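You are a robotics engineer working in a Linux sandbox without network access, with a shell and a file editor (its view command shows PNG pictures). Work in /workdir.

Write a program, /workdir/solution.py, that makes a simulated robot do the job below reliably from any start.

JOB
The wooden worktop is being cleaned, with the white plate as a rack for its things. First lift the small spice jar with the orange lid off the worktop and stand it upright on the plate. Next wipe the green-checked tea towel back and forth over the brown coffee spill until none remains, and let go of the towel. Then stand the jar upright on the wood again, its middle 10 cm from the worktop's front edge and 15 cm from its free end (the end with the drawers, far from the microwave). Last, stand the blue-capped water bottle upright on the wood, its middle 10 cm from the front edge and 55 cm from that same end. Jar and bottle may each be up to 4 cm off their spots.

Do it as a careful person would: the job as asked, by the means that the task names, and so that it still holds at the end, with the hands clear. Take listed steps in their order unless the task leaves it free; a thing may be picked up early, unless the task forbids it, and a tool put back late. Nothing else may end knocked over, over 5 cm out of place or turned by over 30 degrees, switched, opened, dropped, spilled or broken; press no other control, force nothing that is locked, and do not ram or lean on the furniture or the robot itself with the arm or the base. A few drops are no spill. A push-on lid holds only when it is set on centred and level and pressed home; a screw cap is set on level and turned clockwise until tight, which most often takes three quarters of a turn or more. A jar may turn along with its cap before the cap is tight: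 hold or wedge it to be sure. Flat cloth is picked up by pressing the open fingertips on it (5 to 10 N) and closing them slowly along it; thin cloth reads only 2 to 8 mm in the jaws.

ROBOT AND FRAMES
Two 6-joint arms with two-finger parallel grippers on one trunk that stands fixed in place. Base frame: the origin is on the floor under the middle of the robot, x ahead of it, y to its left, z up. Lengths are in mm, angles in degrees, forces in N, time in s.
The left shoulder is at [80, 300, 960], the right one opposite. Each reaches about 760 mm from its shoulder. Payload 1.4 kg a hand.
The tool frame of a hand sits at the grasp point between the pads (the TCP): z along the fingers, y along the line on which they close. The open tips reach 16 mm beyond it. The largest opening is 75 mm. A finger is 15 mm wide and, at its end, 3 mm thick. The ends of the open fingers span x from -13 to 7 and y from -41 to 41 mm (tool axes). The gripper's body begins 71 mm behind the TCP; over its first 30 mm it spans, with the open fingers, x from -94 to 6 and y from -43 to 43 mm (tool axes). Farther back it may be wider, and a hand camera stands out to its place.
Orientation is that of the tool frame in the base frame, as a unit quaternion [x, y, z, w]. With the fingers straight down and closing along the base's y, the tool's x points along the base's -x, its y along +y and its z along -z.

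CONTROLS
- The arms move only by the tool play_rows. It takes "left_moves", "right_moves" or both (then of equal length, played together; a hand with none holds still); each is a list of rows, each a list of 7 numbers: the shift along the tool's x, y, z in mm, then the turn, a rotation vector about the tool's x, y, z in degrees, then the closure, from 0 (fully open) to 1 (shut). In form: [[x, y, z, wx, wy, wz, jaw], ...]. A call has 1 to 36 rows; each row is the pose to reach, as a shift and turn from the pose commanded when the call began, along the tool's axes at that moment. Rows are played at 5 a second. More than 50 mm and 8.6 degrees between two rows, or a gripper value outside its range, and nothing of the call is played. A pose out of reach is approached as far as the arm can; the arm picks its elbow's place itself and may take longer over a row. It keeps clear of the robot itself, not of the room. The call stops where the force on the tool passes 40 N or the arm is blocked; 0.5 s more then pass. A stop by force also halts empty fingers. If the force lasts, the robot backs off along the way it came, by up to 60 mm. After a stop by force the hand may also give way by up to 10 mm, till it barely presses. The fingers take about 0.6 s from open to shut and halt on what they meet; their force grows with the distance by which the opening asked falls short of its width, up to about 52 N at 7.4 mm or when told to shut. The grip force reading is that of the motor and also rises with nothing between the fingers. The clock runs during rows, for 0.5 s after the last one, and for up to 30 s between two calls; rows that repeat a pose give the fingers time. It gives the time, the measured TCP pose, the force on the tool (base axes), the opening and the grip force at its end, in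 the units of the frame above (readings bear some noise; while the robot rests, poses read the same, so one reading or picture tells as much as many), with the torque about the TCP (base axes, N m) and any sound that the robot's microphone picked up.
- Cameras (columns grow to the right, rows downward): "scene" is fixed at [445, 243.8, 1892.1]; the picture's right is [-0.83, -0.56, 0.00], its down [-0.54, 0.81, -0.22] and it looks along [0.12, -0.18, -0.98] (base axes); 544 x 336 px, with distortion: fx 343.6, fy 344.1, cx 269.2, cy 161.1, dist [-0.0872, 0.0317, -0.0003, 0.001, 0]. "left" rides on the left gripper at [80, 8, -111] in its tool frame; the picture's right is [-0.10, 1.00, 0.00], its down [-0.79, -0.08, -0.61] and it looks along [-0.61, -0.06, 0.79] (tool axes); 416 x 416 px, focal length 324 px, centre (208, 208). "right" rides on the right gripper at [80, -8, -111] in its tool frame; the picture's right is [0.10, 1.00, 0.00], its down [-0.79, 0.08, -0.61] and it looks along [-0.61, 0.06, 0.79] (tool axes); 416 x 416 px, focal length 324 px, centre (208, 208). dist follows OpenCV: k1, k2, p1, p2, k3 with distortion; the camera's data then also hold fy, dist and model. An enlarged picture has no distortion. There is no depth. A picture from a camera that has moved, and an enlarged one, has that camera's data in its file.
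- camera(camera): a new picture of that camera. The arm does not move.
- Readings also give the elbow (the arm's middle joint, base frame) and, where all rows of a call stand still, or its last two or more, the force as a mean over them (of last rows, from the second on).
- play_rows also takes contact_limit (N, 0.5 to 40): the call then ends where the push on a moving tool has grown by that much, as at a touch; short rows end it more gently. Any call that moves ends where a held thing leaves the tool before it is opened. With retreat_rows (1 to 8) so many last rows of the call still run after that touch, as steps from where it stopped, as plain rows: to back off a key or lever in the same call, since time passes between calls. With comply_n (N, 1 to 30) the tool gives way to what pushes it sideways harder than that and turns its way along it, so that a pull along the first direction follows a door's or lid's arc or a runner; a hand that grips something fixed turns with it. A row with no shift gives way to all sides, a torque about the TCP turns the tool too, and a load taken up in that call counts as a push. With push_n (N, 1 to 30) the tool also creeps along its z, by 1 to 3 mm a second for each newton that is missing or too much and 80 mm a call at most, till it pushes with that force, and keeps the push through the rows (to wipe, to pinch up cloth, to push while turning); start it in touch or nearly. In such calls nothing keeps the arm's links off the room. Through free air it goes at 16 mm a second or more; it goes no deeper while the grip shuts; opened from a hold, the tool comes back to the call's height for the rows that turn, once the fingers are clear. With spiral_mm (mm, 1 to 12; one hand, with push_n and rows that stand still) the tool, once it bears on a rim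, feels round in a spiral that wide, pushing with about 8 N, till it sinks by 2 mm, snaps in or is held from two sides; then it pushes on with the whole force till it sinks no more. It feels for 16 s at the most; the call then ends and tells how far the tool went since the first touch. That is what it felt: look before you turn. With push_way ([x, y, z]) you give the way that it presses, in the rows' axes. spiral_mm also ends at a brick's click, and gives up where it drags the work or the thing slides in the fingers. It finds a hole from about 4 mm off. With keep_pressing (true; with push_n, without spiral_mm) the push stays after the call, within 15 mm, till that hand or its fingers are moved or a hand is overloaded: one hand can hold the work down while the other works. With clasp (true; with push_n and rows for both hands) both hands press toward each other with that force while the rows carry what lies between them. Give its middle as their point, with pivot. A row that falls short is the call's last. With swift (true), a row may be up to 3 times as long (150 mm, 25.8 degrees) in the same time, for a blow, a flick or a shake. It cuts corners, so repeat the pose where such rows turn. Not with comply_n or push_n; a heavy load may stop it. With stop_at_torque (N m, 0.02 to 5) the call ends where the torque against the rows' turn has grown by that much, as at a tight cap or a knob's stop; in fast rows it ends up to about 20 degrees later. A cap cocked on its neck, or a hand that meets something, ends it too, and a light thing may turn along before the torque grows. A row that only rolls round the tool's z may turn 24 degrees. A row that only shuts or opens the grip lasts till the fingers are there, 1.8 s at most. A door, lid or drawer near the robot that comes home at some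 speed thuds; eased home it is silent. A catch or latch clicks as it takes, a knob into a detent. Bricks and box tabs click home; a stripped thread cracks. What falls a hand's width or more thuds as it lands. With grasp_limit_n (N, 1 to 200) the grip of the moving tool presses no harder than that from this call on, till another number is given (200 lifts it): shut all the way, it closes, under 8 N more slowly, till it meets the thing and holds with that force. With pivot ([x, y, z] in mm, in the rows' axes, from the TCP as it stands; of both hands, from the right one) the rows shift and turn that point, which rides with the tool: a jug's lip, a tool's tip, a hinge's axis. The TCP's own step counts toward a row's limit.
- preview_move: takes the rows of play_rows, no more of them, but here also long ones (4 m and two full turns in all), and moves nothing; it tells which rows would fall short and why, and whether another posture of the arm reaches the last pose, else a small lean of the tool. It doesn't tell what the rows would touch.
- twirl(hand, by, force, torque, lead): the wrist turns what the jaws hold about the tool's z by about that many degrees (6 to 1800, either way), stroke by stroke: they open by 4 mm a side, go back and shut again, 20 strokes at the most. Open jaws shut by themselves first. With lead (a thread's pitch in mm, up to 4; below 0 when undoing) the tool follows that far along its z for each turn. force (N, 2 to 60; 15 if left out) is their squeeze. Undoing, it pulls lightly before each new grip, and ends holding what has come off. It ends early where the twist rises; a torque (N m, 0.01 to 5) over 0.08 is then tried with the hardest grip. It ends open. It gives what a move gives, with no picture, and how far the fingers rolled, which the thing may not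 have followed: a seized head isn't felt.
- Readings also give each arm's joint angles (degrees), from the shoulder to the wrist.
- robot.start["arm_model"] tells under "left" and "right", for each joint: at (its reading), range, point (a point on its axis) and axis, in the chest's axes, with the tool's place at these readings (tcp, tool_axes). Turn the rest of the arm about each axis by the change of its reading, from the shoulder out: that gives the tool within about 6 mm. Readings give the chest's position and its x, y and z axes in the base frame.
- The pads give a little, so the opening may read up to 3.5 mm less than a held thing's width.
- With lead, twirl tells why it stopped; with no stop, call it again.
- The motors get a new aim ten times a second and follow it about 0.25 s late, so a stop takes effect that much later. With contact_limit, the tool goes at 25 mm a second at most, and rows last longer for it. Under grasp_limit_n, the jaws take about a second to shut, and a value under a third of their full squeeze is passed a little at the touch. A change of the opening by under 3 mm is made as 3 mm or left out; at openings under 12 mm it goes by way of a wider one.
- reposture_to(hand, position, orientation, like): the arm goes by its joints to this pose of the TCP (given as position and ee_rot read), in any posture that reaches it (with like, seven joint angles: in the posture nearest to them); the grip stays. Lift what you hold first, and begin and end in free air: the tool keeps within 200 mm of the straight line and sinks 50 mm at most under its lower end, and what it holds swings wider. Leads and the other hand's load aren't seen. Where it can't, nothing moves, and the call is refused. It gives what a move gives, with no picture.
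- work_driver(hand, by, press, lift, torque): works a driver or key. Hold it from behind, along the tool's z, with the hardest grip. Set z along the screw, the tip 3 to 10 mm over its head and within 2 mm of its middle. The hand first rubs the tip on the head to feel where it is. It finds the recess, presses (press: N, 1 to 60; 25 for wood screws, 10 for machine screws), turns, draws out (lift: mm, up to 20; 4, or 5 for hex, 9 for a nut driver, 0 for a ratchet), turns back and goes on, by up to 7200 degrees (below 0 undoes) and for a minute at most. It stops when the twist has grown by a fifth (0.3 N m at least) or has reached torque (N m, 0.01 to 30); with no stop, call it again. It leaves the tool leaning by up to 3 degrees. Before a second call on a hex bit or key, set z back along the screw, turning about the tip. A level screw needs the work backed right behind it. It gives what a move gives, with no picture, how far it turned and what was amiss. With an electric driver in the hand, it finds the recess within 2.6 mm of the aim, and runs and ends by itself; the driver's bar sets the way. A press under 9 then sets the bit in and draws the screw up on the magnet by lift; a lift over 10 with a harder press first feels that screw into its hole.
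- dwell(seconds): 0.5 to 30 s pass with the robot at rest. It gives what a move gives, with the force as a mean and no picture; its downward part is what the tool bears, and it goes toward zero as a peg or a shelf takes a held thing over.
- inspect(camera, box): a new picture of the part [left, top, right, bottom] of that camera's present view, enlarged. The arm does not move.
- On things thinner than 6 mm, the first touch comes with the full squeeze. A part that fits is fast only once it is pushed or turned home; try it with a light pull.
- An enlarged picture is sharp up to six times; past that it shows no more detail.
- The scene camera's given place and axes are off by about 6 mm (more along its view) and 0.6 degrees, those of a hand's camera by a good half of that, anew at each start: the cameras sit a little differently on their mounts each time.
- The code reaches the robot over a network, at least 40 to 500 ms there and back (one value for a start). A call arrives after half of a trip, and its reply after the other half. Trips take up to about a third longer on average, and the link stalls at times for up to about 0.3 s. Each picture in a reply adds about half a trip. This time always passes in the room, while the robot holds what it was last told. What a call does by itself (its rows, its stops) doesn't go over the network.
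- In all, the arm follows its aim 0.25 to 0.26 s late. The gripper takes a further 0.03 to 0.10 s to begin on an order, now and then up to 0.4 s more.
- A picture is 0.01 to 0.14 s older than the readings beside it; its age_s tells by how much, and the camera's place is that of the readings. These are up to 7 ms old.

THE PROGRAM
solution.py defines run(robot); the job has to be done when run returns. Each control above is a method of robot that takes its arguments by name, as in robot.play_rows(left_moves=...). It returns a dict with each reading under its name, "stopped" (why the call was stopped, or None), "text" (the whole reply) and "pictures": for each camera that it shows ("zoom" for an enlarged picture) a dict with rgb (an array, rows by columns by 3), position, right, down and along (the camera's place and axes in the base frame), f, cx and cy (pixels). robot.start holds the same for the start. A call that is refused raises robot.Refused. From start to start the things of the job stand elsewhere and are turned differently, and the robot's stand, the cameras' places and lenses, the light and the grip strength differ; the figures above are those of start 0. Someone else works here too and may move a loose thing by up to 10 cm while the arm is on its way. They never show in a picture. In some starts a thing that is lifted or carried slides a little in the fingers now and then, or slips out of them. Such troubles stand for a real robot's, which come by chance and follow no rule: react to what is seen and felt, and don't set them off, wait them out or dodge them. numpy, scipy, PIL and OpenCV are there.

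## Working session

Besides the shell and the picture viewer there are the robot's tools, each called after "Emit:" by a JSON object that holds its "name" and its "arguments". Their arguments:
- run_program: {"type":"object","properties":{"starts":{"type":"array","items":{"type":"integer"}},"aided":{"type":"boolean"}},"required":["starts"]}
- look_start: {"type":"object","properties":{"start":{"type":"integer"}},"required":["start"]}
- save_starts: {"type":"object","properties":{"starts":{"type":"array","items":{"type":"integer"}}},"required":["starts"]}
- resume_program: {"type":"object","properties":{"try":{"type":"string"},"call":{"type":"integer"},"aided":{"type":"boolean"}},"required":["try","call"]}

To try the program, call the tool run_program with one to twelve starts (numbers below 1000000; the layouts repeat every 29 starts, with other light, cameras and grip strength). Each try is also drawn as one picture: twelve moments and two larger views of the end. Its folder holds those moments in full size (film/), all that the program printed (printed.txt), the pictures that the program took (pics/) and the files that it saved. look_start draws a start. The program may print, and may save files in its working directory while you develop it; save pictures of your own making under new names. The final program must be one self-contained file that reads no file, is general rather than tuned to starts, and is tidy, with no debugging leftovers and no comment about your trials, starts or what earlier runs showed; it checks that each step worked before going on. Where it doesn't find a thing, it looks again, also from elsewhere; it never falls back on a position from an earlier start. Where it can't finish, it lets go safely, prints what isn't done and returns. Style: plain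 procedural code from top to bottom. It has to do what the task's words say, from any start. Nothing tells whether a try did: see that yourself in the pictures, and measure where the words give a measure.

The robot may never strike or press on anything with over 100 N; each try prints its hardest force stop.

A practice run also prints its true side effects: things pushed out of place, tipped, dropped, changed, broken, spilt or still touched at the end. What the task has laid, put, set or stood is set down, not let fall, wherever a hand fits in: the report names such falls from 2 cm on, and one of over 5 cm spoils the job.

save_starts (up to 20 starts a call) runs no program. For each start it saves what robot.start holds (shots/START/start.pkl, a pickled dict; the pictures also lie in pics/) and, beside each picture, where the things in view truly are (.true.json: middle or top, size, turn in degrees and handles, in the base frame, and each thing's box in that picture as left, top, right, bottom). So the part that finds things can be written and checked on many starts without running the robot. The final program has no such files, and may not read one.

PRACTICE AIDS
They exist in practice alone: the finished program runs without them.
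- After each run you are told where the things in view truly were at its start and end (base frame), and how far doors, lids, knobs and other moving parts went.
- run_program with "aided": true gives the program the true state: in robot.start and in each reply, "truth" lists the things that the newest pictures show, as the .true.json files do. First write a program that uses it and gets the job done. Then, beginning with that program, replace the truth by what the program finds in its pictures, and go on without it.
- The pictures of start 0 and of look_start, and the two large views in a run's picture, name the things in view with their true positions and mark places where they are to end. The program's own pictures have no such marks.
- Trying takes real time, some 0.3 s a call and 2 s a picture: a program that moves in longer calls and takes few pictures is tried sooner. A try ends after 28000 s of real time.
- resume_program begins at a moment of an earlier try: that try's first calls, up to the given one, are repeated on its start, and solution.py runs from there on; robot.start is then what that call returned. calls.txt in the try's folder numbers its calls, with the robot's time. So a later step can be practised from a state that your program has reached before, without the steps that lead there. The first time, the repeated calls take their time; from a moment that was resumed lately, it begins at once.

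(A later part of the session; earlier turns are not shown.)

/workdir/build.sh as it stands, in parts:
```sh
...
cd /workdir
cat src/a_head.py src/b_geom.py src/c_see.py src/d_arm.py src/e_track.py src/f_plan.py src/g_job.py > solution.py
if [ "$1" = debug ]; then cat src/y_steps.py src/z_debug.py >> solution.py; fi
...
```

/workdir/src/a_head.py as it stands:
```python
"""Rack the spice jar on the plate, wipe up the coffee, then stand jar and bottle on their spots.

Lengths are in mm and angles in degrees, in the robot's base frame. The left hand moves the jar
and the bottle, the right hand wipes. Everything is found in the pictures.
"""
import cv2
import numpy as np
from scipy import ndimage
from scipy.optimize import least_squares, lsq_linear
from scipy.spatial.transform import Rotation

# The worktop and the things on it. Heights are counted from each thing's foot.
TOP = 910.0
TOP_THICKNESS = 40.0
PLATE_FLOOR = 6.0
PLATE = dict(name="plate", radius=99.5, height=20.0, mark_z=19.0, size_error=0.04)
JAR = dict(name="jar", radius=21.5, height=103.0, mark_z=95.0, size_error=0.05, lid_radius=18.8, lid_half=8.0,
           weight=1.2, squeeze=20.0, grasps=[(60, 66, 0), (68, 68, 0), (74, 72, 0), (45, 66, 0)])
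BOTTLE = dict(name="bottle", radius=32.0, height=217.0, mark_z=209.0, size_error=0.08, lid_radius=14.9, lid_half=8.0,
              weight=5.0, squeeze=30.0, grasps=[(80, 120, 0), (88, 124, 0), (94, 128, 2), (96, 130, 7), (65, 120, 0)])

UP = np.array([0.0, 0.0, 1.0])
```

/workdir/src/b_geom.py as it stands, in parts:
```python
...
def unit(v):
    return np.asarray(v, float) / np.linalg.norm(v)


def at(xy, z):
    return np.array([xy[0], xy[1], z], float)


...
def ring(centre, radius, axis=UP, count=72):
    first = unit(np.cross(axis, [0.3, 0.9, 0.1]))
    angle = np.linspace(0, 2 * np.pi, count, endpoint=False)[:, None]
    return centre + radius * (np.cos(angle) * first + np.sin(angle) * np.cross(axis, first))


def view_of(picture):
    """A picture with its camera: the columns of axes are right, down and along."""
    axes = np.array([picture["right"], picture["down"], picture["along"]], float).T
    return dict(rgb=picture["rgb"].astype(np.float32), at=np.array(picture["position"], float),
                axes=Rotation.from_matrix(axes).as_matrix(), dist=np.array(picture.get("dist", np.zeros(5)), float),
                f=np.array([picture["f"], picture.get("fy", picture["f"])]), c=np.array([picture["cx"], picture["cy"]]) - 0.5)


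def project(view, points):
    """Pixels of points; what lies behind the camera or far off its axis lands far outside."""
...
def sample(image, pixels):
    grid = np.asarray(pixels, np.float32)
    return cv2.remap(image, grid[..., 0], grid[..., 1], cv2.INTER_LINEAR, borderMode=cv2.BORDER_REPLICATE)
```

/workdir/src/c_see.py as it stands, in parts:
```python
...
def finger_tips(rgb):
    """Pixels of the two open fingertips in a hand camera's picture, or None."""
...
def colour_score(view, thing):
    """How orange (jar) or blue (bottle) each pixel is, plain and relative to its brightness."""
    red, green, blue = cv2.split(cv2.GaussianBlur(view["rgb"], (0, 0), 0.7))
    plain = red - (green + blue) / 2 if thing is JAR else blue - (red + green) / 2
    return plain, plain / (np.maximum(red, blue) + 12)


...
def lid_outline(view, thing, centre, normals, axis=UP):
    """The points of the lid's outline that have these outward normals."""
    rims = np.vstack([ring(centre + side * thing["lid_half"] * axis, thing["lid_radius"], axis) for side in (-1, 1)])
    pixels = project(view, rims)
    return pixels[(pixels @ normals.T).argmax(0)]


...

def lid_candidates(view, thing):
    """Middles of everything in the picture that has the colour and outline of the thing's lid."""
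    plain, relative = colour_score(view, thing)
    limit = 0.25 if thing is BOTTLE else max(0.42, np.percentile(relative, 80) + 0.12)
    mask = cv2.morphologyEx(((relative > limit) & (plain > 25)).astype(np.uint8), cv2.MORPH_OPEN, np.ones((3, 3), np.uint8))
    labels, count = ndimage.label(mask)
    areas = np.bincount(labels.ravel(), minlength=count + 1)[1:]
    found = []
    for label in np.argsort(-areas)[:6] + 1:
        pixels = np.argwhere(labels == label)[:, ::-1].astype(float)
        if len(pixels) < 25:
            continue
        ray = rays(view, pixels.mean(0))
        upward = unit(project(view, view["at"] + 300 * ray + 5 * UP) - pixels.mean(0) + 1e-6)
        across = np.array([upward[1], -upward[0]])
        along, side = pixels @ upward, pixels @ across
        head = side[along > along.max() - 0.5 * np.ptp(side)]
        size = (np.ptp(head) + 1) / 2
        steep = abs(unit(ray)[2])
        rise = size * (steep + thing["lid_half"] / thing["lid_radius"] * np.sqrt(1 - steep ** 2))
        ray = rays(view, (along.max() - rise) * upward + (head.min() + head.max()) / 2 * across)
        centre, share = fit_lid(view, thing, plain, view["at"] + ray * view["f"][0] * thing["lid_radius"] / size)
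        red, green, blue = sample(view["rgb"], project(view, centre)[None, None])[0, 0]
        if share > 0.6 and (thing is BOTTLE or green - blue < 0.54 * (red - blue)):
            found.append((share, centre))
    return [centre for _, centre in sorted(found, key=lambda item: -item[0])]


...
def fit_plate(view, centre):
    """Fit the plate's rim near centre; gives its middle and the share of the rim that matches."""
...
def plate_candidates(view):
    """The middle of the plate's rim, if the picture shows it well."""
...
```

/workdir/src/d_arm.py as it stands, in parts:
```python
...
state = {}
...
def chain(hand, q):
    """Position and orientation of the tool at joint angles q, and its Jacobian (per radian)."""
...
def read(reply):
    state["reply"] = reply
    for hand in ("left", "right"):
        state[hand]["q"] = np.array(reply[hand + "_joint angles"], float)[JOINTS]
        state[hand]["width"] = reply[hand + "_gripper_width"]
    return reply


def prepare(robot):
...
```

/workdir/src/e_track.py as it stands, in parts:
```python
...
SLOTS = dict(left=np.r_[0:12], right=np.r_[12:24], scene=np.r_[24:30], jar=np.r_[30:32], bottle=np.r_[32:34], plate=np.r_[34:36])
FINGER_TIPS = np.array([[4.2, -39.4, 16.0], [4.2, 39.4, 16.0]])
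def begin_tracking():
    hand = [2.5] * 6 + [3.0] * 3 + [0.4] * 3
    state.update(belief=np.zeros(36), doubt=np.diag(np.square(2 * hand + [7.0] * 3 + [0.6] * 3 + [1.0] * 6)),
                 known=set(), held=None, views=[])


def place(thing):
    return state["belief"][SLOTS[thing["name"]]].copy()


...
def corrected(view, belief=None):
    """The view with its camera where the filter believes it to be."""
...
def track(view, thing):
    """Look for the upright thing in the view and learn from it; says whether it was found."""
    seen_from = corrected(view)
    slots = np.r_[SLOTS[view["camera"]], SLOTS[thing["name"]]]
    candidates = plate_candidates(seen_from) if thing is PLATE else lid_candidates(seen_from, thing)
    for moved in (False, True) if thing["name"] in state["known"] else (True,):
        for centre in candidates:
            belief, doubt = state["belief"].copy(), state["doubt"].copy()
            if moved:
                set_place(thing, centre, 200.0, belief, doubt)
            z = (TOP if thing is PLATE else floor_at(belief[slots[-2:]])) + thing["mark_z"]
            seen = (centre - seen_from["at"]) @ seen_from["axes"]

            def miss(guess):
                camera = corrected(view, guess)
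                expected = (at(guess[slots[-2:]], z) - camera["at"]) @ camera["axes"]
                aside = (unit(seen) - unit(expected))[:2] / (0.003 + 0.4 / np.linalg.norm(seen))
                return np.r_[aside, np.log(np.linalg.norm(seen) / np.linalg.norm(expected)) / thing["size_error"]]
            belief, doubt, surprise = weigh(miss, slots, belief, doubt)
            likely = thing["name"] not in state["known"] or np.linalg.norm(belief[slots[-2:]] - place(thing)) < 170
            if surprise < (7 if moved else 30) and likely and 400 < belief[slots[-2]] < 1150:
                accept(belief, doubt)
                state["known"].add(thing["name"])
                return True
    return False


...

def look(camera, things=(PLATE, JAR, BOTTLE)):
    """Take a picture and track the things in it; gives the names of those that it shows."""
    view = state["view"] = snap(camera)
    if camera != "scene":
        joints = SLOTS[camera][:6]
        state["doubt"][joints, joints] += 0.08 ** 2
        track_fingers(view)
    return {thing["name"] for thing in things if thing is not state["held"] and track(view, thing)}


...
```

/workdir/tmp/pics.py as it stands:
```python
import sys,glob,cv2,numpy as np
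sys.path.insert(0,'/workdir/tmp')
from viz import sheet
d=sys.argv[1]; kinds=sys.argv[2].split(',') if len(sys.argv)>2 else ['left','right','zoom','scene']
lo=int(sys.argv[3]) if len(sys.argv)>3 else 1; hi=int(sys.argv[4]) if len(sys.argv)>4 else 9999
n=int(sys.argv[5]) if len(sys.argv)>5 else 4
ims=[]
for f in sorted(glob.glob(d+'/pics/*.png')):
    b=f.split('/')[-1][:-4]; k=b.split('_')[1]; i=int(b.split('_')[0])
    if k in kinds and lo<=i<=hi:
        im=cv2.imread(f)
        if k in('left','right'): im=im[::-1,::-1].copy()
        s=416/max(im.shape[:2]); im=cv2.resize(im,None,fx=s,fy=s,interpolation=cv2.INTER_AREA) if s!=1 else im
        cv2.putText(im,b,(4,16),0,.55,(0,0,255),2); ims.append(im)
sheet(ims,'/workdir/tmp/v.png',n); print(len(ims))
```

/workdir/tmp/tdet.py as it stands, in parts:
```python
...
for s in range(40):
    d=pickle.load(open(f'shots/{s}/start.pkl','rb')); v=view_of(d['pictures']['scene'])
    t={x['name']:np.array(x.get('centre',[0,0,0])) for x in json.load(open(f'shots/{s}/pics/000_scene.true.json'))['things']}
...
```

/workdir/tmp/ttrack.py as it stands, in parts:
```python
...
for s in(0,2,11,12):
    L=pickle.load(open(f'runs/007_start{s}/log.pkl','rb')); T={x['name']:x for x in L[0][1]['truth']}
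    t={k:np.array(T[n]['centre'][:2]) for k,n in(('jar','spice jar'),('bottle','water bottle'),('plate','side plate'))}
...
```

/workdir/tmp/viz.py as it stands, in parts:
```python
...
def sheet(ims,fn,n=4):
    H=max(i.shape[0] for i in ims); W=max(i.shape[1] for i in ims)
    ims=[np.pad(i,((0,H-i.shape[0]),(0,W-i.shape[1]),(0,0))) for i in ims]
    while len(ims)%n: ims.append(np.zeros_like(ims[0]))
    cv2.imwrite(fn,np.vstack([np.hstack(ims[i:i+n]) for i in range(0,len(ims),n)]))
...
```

View /workdir/runs/010_start1/film.png

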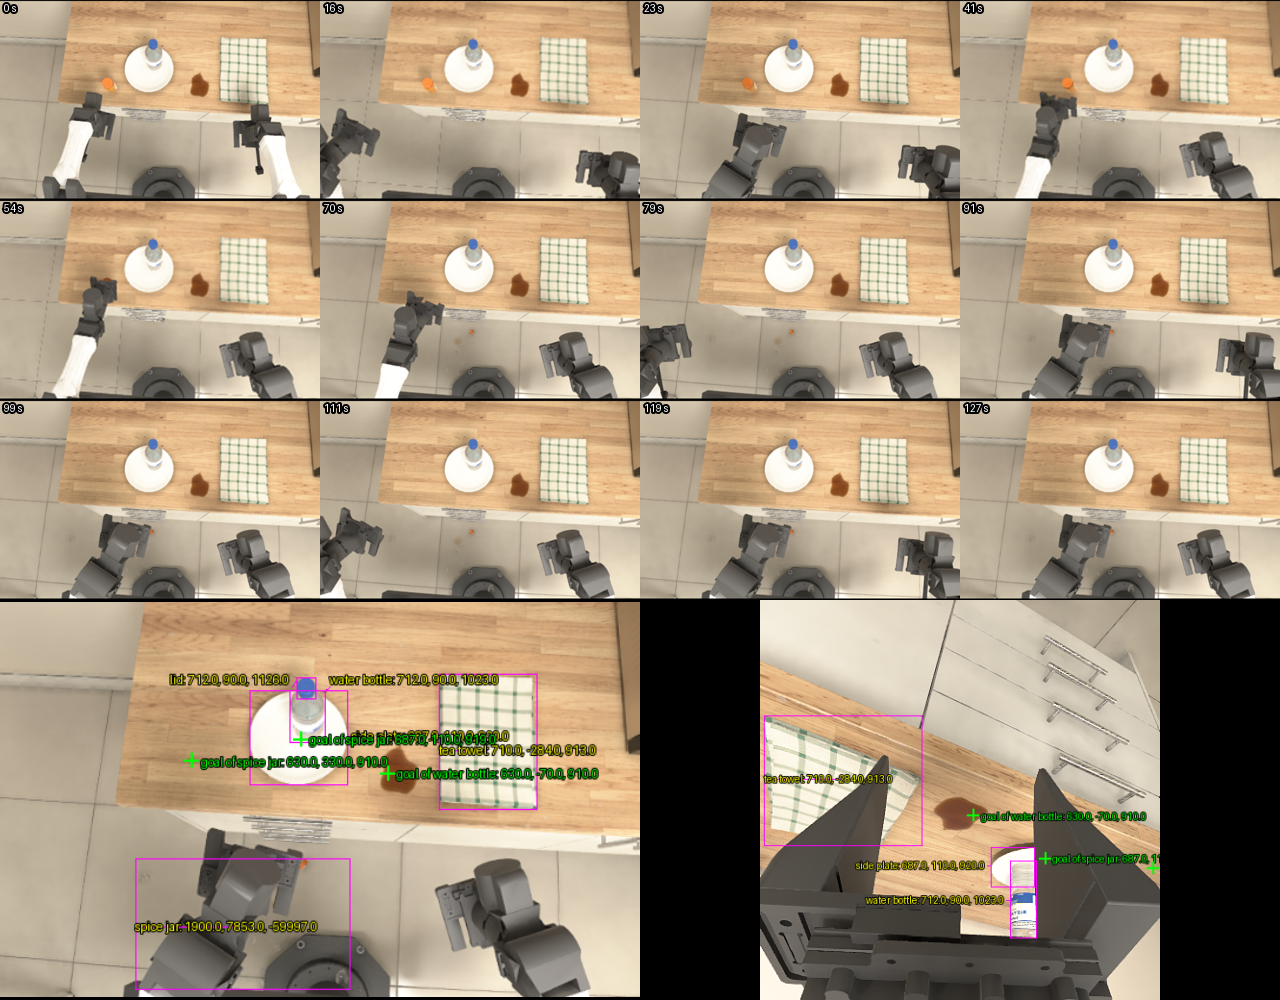

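View /workdir/tmp/v.png

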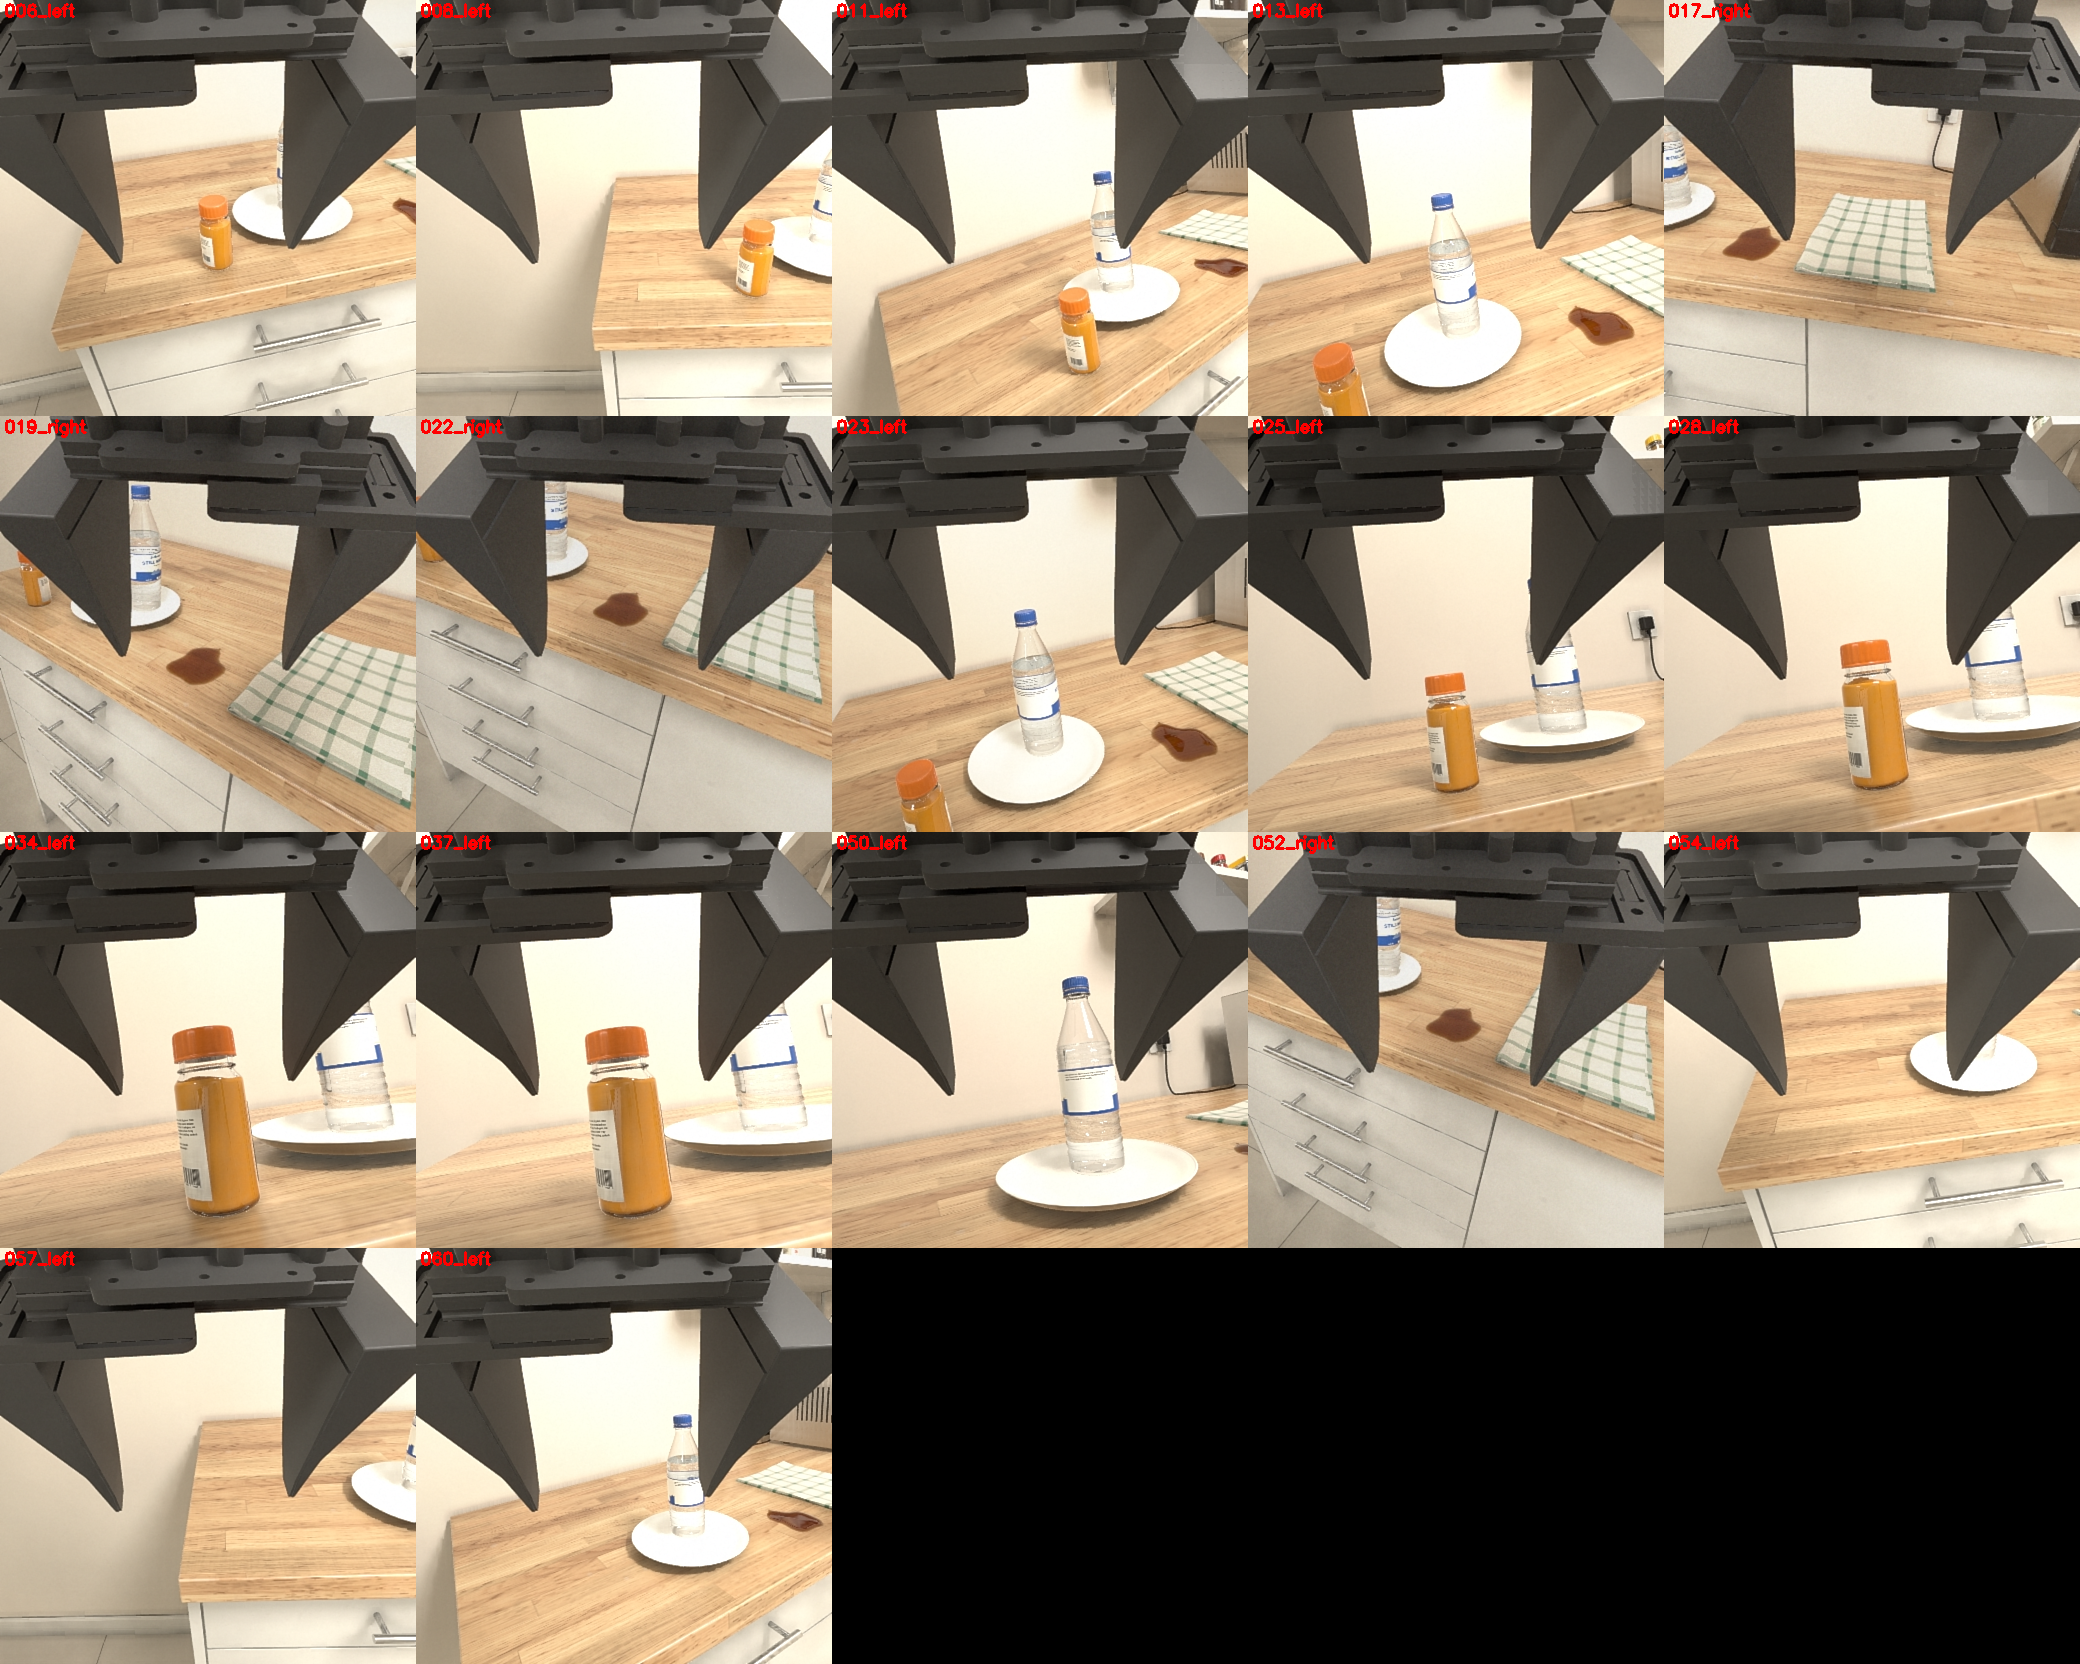

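```bash
cd /workdir && cat > tmp/lib.py <<'EOF'
import pickle,sys,time,json,glob,re
sys.path.insert(0,'/workdir/tmp')
for f in('a_head','b_geom','c_see','d_arm','e_track','f_plan','g_job'): exec(open(f'/workdir/src/{f}.py').read())
from viz import sheet
np.set_printoptions(precision=1,suppress=True,linewidth=190)
class Rb: pass
def truth(s):
    T={}
    for k in(s%29,s%29+29):
        for f in glob.glob(f'/workdir/shots/{k}/pics/*.true.json'):
            for x in json.load(open(f))['things']: T.setdefault(x['name'],x)
    t={k:np.array(T[n]['centre'][:2]) for k,n in(('jar','spice jar'),('bottle','water bottle'),('plate','side plate')) if n in T}
    t['front']=T['counter worktop']['top'][0]-308; t['end']=T['counter worktop']['top'][1]+850
    return t
def load(d):
    D=pickle.load(open(d+'/views.pkl','rb')); rb=Rb(); rb.start=D['start']; prepare(rb); begin_tracking()
    V=[(t,box,dict(v,rgb=v['rgb'].astype(np.float32)),b,h) for t,box,v,b,h in D['views']]
    return D,V,truth(int(d.rstrip('/').split('start')[-1]))
EOF
cat > tmp/t3.py <<'EOF'
exec(open('tmp/lib.py').read())
D,V,T=load(sys.argv[1]); tmax=float(sys.argv[2])
X=dict(jar=at(T['jar'],1005),bottle=at(T['bottle'],1125),plate=at(T['plate'],929))
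for h in('left','right'):
    obs=[]
    for i,(t,box,v,b,held) in enumerate(V):
        if v['camera']!=h or t>tmax or box: continue
        for th in(JAR,BOTTLE,PLATE):
            for c in(plate_candidates(v) if th is PLATE else lid_candidates(v,th)): obs.append((i,t,v,th['name'],c))
    tips=[finger_tips(v['rgb']) for t,box,v,b,held in V if v['camera']==h and not box]; tp=np.median([t for t in tips if t is not None],0)
    def res(x,full=False):
        b=np.zeros(36); b[SLOTS[h]]=x; out=[]
        for i,t,v,n,c in obs:
            w=corrected(v,b); out.append([*(project(w,X[n])-project(v,c)),100*np.log(np.linalg.norm(c-v['at'])/np.linalg.norm(X[n]-w['at']))])
        if full: return np.array(out)
        v=obs[0][2]; p,R,_=chain(h,v['q']+x[:6])
        return np.r_[np.array(out)[:,:2].ravel()/1.2,(project(corrected(v,b),p+FINGER_TIPS@R.T)-tp).ravel()/.7,x[:6]/2.5,x[6:9]/3,x[9:]/.4]
    x=least_squares(res,np.zeros(12),loss='soft_l1').x; x=least_squares(res,x,loss='cauchy').x
    print(h,x)
    for o,r in zip(obs,res(x,True)): print('  ',o[0],o[1],o[3],r)
EOF
python3 tmp/t3.py runs/010_start1 50; cat runs/010_start1/calls.txt | sed -n 36,50p | cut -c1-200; sed -n '/!! time: 61.5/p' runs/010_start1/log.txt
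```

```text
left [  4.1 -30.   43.8 -26.5   6.6   9.3   2.7   3.9   3.1   0.   -1.6  -0.2]
   1 8.8 jar [-28.7  -4.9  -3.7]
   1 8.8 plate [-37.2 -32.3  -1.2]
   2 12.9 jar [-30.9   0.4  -5.6]
   3 16.4 jar [-0.4 -1.3 -1.6]
   3 16.4 bottle [-12.  -12.2   3.6]
   4 20.1 jar [-0.5 -0.1 -6.4]
   4 20.1 bottle [-28.6 -53.5   0.1]
   4 20.1 bottle [  1.9  35.5 103.3]
   9 29.6 jar [-0.4  0.1 -6.2]
   9 29.6 bottle [-28.9 -52.8  -7.6]
   9 29.6 bottle [  2.   35.2 109. ]
   10 34.4 jar [-13.8  10.8 -18.3]
   10 34.4 bottle [ 18.8  38.1 128.7]
   11 37.6 jar [ -8.9 -19.6 -33.3]
   11 37.6 bottle [ 37.   17.7 143.4]
   12 45.2 jar [  0.5 -50.3 -47.1]
   12 45.2 jar [  6.9   0.6 -60.2]
   12 45.2 bottle [ 58.3  -0.9 170.2]
   12 45.2 bottle [  0.4   9.  151.5]
   13 47.7 jar [ -1.2 -49.9 -47.4]
   13 47.7 jar [  5.2   0.4 -59.9]
   13 47.7 bottle [ 57.6  -0.3 160.1]
   13 47.7 bottle [ -0.5   9.7 146. ]
right [  1.7  -0.6  -7.3  -2.9  -0.3  -1.   -1.8   1.5 -10.3  -0.1  -0.1  -0. ]
   6 22.7 bottle [11.1 -0.   2.6]
   7 26.8 jar [ -0.3 -47.5  37.6]
   7 26.8 bottle [ -5.7 -79.    7.5]
   7 26.8 bottle [  2.8   8.7 -29.7]
   8 29.6 bottle [-0.  -0.1  0.8]
36 61.5 s play_rows
37 63.1 s play_rows
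38 65.5 s play_rows
39 68.3 s play_rows
40 69.0 s camera
41 69.8 s camera
42 70.6 s camera
43 73.8 s play_rows
44 74.3 s camera
45 75.2 s camera
46 77.7 s play_rows
47 78.2 s camera
48 79.0 s camera
49 81.9 s play_rows
50 82.4 s camera
  61.5    !! time: 61.5 | left_position: [613.6, 192.0, 1032.0] | left_ee_rot: [0.049, 0.838, -0.071, 0.539] | left_force: [2.2, -0.3, 2.1] | left_moment: [0.03, 0.09, 0.04] | left_gripper_width: 23.4 | left_grip_force: 0.1 | left_joint angles: [10.7, 20.6, 0.0, 91.5, 1.9, 90.0, 4.2] | left_elbow: [171.1, 278.9, 1207.0] | right_position: [339.4, -210.0, 1099.9] | right_ee_rot: [-0.153, 0.976, 0.015, 0.153] | right_force: [1.6, -0.1
```

```bash
cd /workdir && cat > tmp/t4.py <<'EOF'
exec(open('tmp/lib.py').read())
views=[]
for s in(0,2,11,12):
    L=pickle.load(open(f'runs/007_start{s}/log.pkl','rb'))
    for tag,r in L:
        for c,p in r.get('pictures',{}).items():
            if c!='zoom': views.append(view_of(p))
D,V,T=load('runs/010_start1'); views+=[v[2] for v in V[:18]]
for s in range(0,40,3): views.append(view_of(pickle.load(open(f'shots/{s}/start.pkl','rb'))['pictures']['scene']))
def feats(v,th,c):
    plain,rel=colour_score(v,th)
    a=np.linspace(0,2*np.pi,24,endpoint=False); n=np.c_[np.cos(a),np.sin(a)]
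    o=lid_outline(v,th,c,n); m=project(v,c)
    up=unit(project(v,c+5*UP)-m+1e-6)
    ins=sample(plain,np.array([m+k*(o-m) for k in(.2,.45,.7)])); out=sample(plain,np.array([m+k*(o-m)+2*n for k in(1.3,1.6,1.9)]))
    med=np.median(ins); bg=np.median(out)
    return (np.percentile(ins,10)-bg)/(med-bg+1e-6),(np.sort(out[:,n@up>-.6].ravel())[-3]-bg)/(med-bg+1e-6),np.linalg.norm(o-m,axis=1).max(),m,up
for th in(BOTTLE,JAR):
    rows=[]
    for v in views:
        for c in lid_candidates(v,th):
            f1,f2,r,m,up=feats(v,th,c)
            R=max(r*2.3,8); side=np.array([-up[1],up[0]])
            g=np.linspace(-R,R,70); P=m+g[None,:,None]*side-g[:,None,None]*up
            im=sample(v['rgb'],P)[:,:,::-1].astype(np.uint8).copy(); im=np.pad(im,((14,0),(0,2),(0,0)))
            cv2.putText(im,'%.2f %.2f'%(f1,f2),(0,10),0,.36,(0,255,255),1); rows.append((f1-f2,im))
    rows.sort(key=lambda r:r[0]); sheet([r[1] for r in rows],f'tmp/v_{th["name"]}.png',22)
a,b=cv2.imread('tmp/v_bottle.png'),cv2.imread('tmp/v_jar.png'); cv2.imwrite('tmp/v.png',np.vstack([a,b]))
EOF
python3 tmp/t4.py
```

```text
(no output)
```

View /workdir/tmp/v.png

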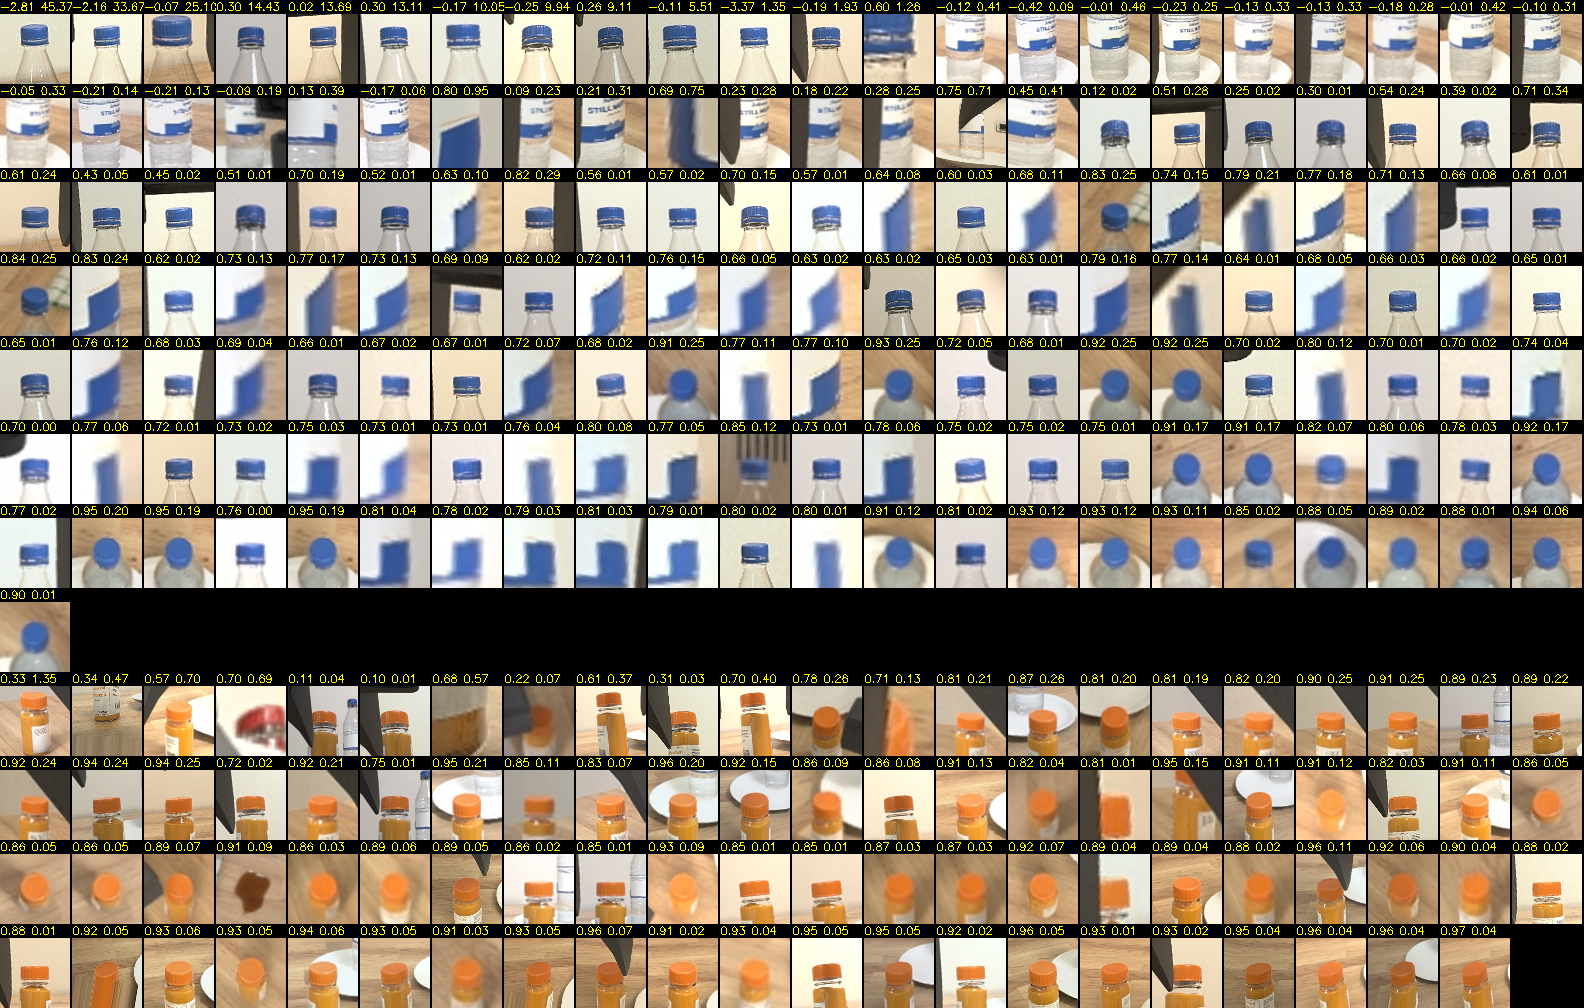

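```bash
cd /workdir && python3 - <<'EOF'
s=open('src/c_see.py').read()
s=s.replace('''        red, green, blue = sample(view["rgb"], project(view, centre)[None, None])[0, 0]
        if share > 0.6 and (thing is BOTTLE or green - blue < 0.54 * (red - blue)):
''','''        if share > 0.6 and looks_like_lid(view, thing, plain, centre):
''')
s=s.replace('''def lid_candidates(''','''def looks_like_lid(view, thing, score, centre):
    """Whether the outline is filled with the lid's colour, which ends there (unlike label or contents)."""
    middle = project(view, centre)
    normals = ring(np.zeros(3), 1.0, count=24)[:, :2]
    spokes = lid_outline(view, thing, centre, normals) - middle
    upper = normals @ unit(project(view, centre + 5 * UP) - middle + 1e-6) > -0.6
    inside = sample(score, np.array([middle + k * spokes for k in (0.2, 0.45, 0.7)]))
    outside = sample(score, np.array([middle + k * spokes + 2 * normals for k in (1.3, 1.6, 1.9)]))
    ground = np.median(outside)
    contrast = np.median(inside) - ground
    red, green, blue = sample(view["rgb"], middle[None, None])[0, 0]
    return (np.percentile(inside, 10) - ground > thing["lid_fill"] * contrast > 0
            and np.sort(outside[:, upper].ravel())[-3] - ground < 0.3 * contrast
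            and (thing is BOTTLE or green - blue < 0.54 * (red - blue)))


def lid_candidates(''')
open('src/c_see.py','w').write(s)
s=open('src/a_head.py').read()
s=s.replace("lid_radius=18.8, lid_half=8.0,","lid_radius=18.8, lid_half=8.0, lid_fill=0.6,").replace("lid_radius=14.9, lid_half=8.0,","lid_radius=14.9, lid_half=8.0, lid_fill=0.33,")
open('src/a_head.py','w').write(s)
s=open('tmp/t3.py').read()
s=s.replace("obs.append((i,t,v,th['name'],c))","obs+=[(i,t,v,th['name'],c)]*int(abs(np.log(np.linalg.norm(c-v['at'])/np.linalg.norm(X[th['name']]-v['at'])))<.25)")
open('tmp/t3.py','w').write(s)
EOF
python3 tmp/t3.py runs/010_start1 50
```

```text
left [ 0.3  0.3  1.2  1.8  0.8 -6.4 -2.8  1.1  2.3 -1.1  0.4  0.2]
   1 8.8 jar [-2.   1.4 -0.1]
   1 8.8 plate [-2.4  2.1 -1.1]
   3 16.4 jar [ 0.1  0.8 -0.3]
   3 16.4 bottle [ 2.6 -0.6  5.6]
   4 20.1 jar [0.7 0.3 0.3]
   4 20.1 bottle [ 0.6 -1.8  9.4]
   9 29.6 jar [0.6 0.3 0.5]
   9 29.6 bottle [ 0.3 -1.1  1.7]
   10 34.4 jar [-3.4 -0.5  4.5]
   11 37.6 jar [-3.2  0.3  2.4]
   12 45.2 jar [-0.1 -0.1 -2.1]
   13 47.7 jar [-0.1 -0.1 -2.2]
right [ 24.8   6.1   0.1 -21.2  45.4  -0.2  -1.8   1.1 -10.3  -0.   -0.1  -0. ]
   7 26.8 bottle [-0.1 -0.1 26.4]
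   8 29.6 bottle [ 0.1  0.1 14.7]
```

```bash
cd /workdir && sed -n 26,37p runs/010_start1/calls.txt && cat > solution.py <<'EOF'
import numpy as np
from scipy.spatial.transform import Rotation as Ro
def run(robot):
    r=robot.start
    def step(d,n=3):
        nonlocal r
        R=Ro.from_quat(r['left_ee_rot']).as_matrix(); t=R.T@np.array(d,float)
        r=robot.play_rows(left_moves=[[*map(float,t*(k+1)/n),0,0,0,1] for k in range(n)])
        print(r['time'],r['left_position'],r['left_gripper_width'],r['left_grip_force'],r['stopped'],r['text'][-120:] if r['stopped'] else '')
        robot.camera(camera='left')
    step([0,0,0]); step([0,0,0],10); step([0,0,10]); step([0,0,10])
    for k in range(5): step([5,-12,0])
EOF
```

```text
26 43.8 s play_rows
27 45.2 s play_rows
28 45.8 s camera
29 47.7 s play_rows
30 48.3 s camera
31 51.0 s play_rows
32 54.2 s play_rows
33 56.4 s play_rows
34 57.8 s play_rows
35 59.2 s play_rows
36 61.5 s play_rows
37 63.1 s play_rows
```

Emit:
{"name": "resume_program", "arguments": {"try": "010_start1", "call": 35}}

```text
start 1: the program ran to its end; ended at 83 s after 18 calls; force stops 0; side effects: spice/cap is still touched; picture: runs/011_start1/film.png
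truly, at the start (base frame, mm): spice jar middle [597.0, 257.0, 960.0], turned 115.0 degrees; side plate middle [687.0, 110.0, 920.0], turned 0.0 degrees; tea towel middle [710.0, -284.0, 913.0], its own corners [[569.0, -386.0, 911.0], [575.0, -384.0, 913.0], [575.0, -384.0, 915.0], [571.0, -377.0, 917.0]], 26% lying open; counter worktop top [838.0, -370.0, 910.0], turned -90.0 degrees; water bottle middle [712.0, 90.0, 1023.0], turned 0.0 degrees; lid middle [597.0, 257.0, 1004.0], turned 115.0 degrees; top counter drawer middle [774.0, 128.0, 778.0], slid to 0.0 (shut 0.0, open 475.0); left counter cupboard door middle [577.0, -454.0, 510.0], turned to 0.0 degrees (shut 0.0, open 94.0); lid middle [712.0, 90.0, 1126.0], turned 0.0 degrees
truly, at the end (base frame, mm): spice jar middle [612.0, 206.0, 963.0], turned 110.0 degrees; side plate middle [687.0, 110.0, 920.0], turned 0.0 degrees; tea towel middle [710.0, -284.0, 913.0], its own corners [[569.0, -386.0, 911.0], [575.0, -384.0, 913.0], [575.0, -384.0, 915.0], [571.0, -377.0, 917.0]], 26% lying open; counter worktop top [838.0, -370.0, 910.0], turned -90.0 degrees; water bottle middle [712.0, 90.0, 1023.0], turned 0.0 degrees; lid middle [613.0, 203.0, 1007.0], turned 110.0 degrees; lid middle [712.0, 90.0, 1126.0], turned 0.0 degrees; top counter drawer middle [774.0, 128.0, 778.0], slid to 0.0 (shut 0.0, open 475.0); second counter drawer middle [774.0, 128.0, 634.0], slid to 0.0 (shut 0.0, open 475.0)
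truly, parts that move: top counter drawer slides from 0 (shut) to 475 (open) mm: 0 at the start, 0 to 0 on the way, 0 at the end; left counter cupboard door turns from 0 (shut) to 94 (open) degrees: 0 at the start, 0 to 0 on the way, 0 at the end; second counter drawer slides from 0 (shut) to 475 (open) mm: 0 at the start, 0 to 0 on the way, 0 at the end
60.9 [590.3, 256.2, 1002.3] 43.2 18.9 None 
64.8 [590.5, 256.1, 1003.2] 43.2 18.8 None 
67.3 [594.3, 256.1, 1024.6] 38.0 13.2 stopped in row 3 (left hand): the held thing left the tool; the commanded pose is now the measured one  [0.0, 0.0, 1.0]]
stopped in row 3 (left hand): the held thing left the tool; the commanded pose is now the measured one
69.8 [591.7, 257.2, 1023.9] 37.7 19.9 None 
72.2 [594.4, 245.8, 1025.7] 37.7 20.0 None 
74.7 [598.4, 234.3, 1025.4] 37.7 19.5 None 
77.1 [603.7, 222.8, 1025.0] 37.7 19.8 None 
79.5 [609.1, 210.5, 1025.1] 37.7 19.4 None 
81.9 [613.9, 199.1, 1025.9] 37.7 20.0 None
```

```bash
cd /workdir && python3 tmp/pics.py runs/011_start1 left 0 99 5 && python3 -c "
import cv2; i=cv2.imread('tmp/v.png'); cv2.imwrite('tmp/v.png',cv2.resize(i,None,fx=.75,fy=.75,interpolation=cv2.INTER_AREA))"
```

```text
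9
```

View /workdir/tmp/v.png

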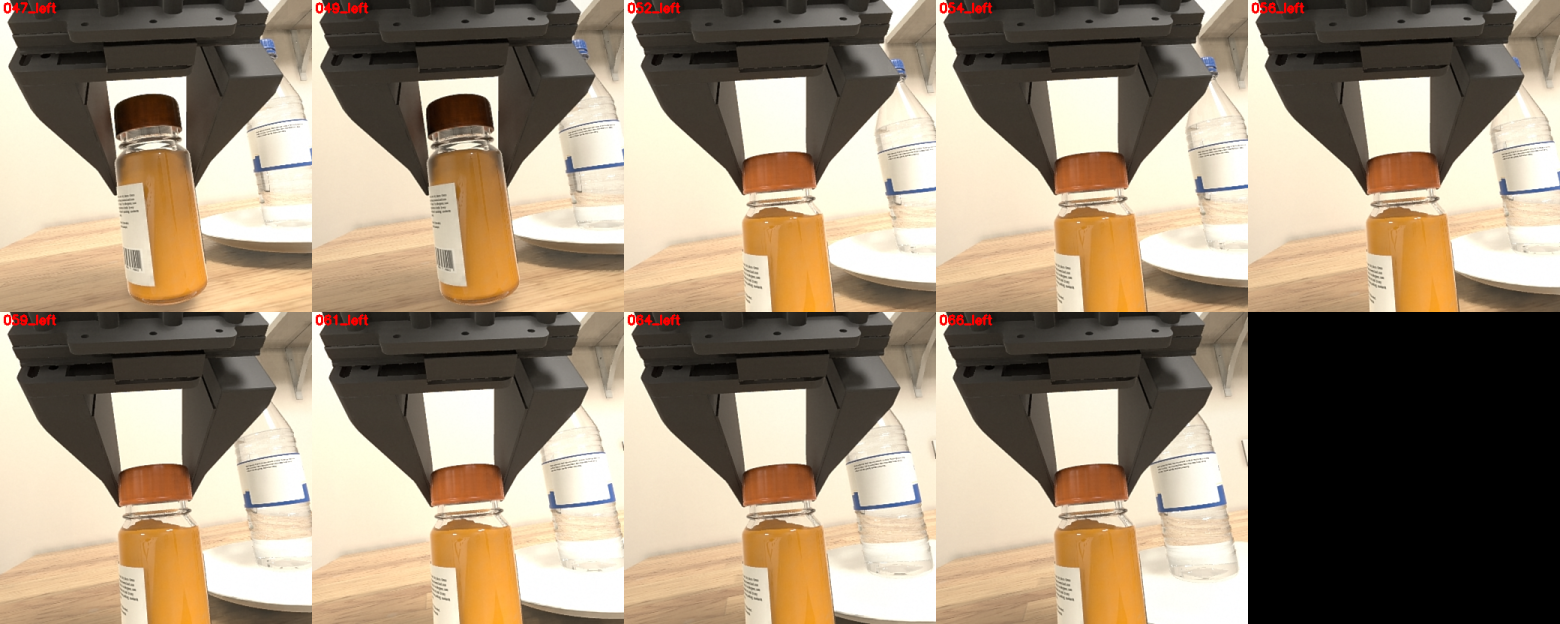

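```bash
cd /workdir && python3 - <<'EOF'
s=open('src/e_track.py').read()
s=s.replace("hand = [2.5] * 6 + [3.0] * 3 + [0.4] * 3","hand = [1.0, 1.0, 1.0, 2.2, 2.2, 3.0] + [3.0] * 3 + [0.4] * 3")
s=s.replace("(7 if moved else 30)","(7 if moved else 14)").replace("things=(PLATE, JAR, BOTTLE)","things=(JAR, PLATE, BOTTLE)")
s=s.replace('''state["doubt"][joints, joints] += 0.08 ** 2''','''state["doubt"][joints, joints] += np.square([0.05, 0.05, 0.05, 0.15, 0.15, 0.2])''')
open('src/e_track.py','w').write(s)
EOF
cat > tmp/replay.py <<'EOF'
exec(open('tmp/lib.py').read())
D,V,T=load(sys.argv[1]); tmax=float(sys.argv[2]); 
for i,(t,box,v,b,held) in enumerate(V):
    if t>tmax or box: continue
    snap=lambda c,box=None:v
    got=look(v['camera'])
    print(i,t,v['camera'],sorted(got),*[place(x)-T[x['name']] for x in(JAR,BOTTLE,PLATE)],state['belief'][SLOTS[v['camera']]][:6])
    if 'plate' not in got and v['camera']!='scene':
        w=corrected(v); c,sh=fit_plate(w,at(T['plate'],929)); print('      plate',c-at(T['plate'],929),round(sh,2),unit(w['at']-c)[2].round(2),plate_candidates(w))
EOF
python3 tmp/replay.py runs/010_start1 50
```

```text
0 8.8 scene ['bottle', 'jar', 'plate'] [0.  2.1] [-1.4  6.3] [1.9 5.2] [ 0.  -0.  -0.1  0.   0.  -0. ]
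1 8.8 left ['jar', 'plate'] [-1.3  8.3] [-1.5 11.1] [ 2.8 10.1] [ 0.5  0.4  0.4  1.6  0.9 -4.3]
2 12.9 left [] [-0.3  7.5] [-0.6 10.4] [3.7 9.4] [ 0.4  0.5  0.5  2.   1.  -4.1]
      plate [-88.2  33.8  49.6] 0.21 0.44 []
3 16.4 left ['bottle', 'jar', 'plate'] [1.5 6.7] [0.1 8.4] [4.5 6.9] [ 0.   0.7  0.6  1.3  0.7 -5.2]
4 20.1 left ['bottle', 'jar', 'plate'] [-5.5  4.9] [-8.   6.1] [-3.9  4.1] [-0.5  0.3  0.3  2.6  0.4 -6.4]
5 22.7 scene ['bottle', 'jar', 'plate'] [-5.5  5.6] [-7.6  7.1] [-4.1  5.4] [-0.8  2.6 -2.5 -0.2 -0.1  0.1]
6 22.7 right [] [-5.5  5.6] [-7.6  7.1] [-4.1  5.4] [0. 0. 0. 0. 0. 0.]
      plate [0. 0. 0.] 0.0 0.39 []
7 26.8 right ['bottle'] [-4.7  5.8] [-6.6  7.1] [-3.2  5.5] [ 0.3  0.2  0.3  1.3  0.1 -1.8]
      plate [-8.8 11.8  1.4] 0.57 0.41 []
8 29.6 right [] [-4.7  5.8] [-6.6  7.1] [-3.2  5.5] [ 0.3  0.2  0.3  1.4  0.1 -1.8]
      plate [-1.6 12.2 -9.2] 0.4 0.41 []
9 29.6 left ['bottle', 'jar', 'plate'] [-5.1  5.5] [-7.   6.9] [-3.3  5. ] [-0.5  0.4  0.2  2.7  0.4 -6.6]
10 34.4 left ['jar'] [-7.2  7.6] [-9.   8.9] [-5.2  7.3] [-0.4  0.   0.6  2.8  0.5 -6.4]
      plate [-9.7 10.4  2.9] 0.99 0.19 []
11 37.6 left ['jar'] [-7.5  8.1] [-9.   9.5] [-5.2  7.9] [-0.3  0.   0.6  2.8  0.6 -6.3]
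      plate [-18.2  11.5   4. ] 0.75 0.16 []
12 45.2 left ['jar'] [-7.5  7.8] [-9.5  9.1] [-5.6  7.5] [-0.4  0.1  0.6  2.9  0.5 -6.5]
      plate [-23.6  10.7   4.4] 0.64 0.14 []
13 47.7 left ['jar'] [-7.7  7.8] [-9.7  9. ] [-5.8  7.4] [-0.5  0.1  0.6  2.9  0.5 -6.6]
      plate [-24.5  11.4   4.4] 0.64 0.14 []
```

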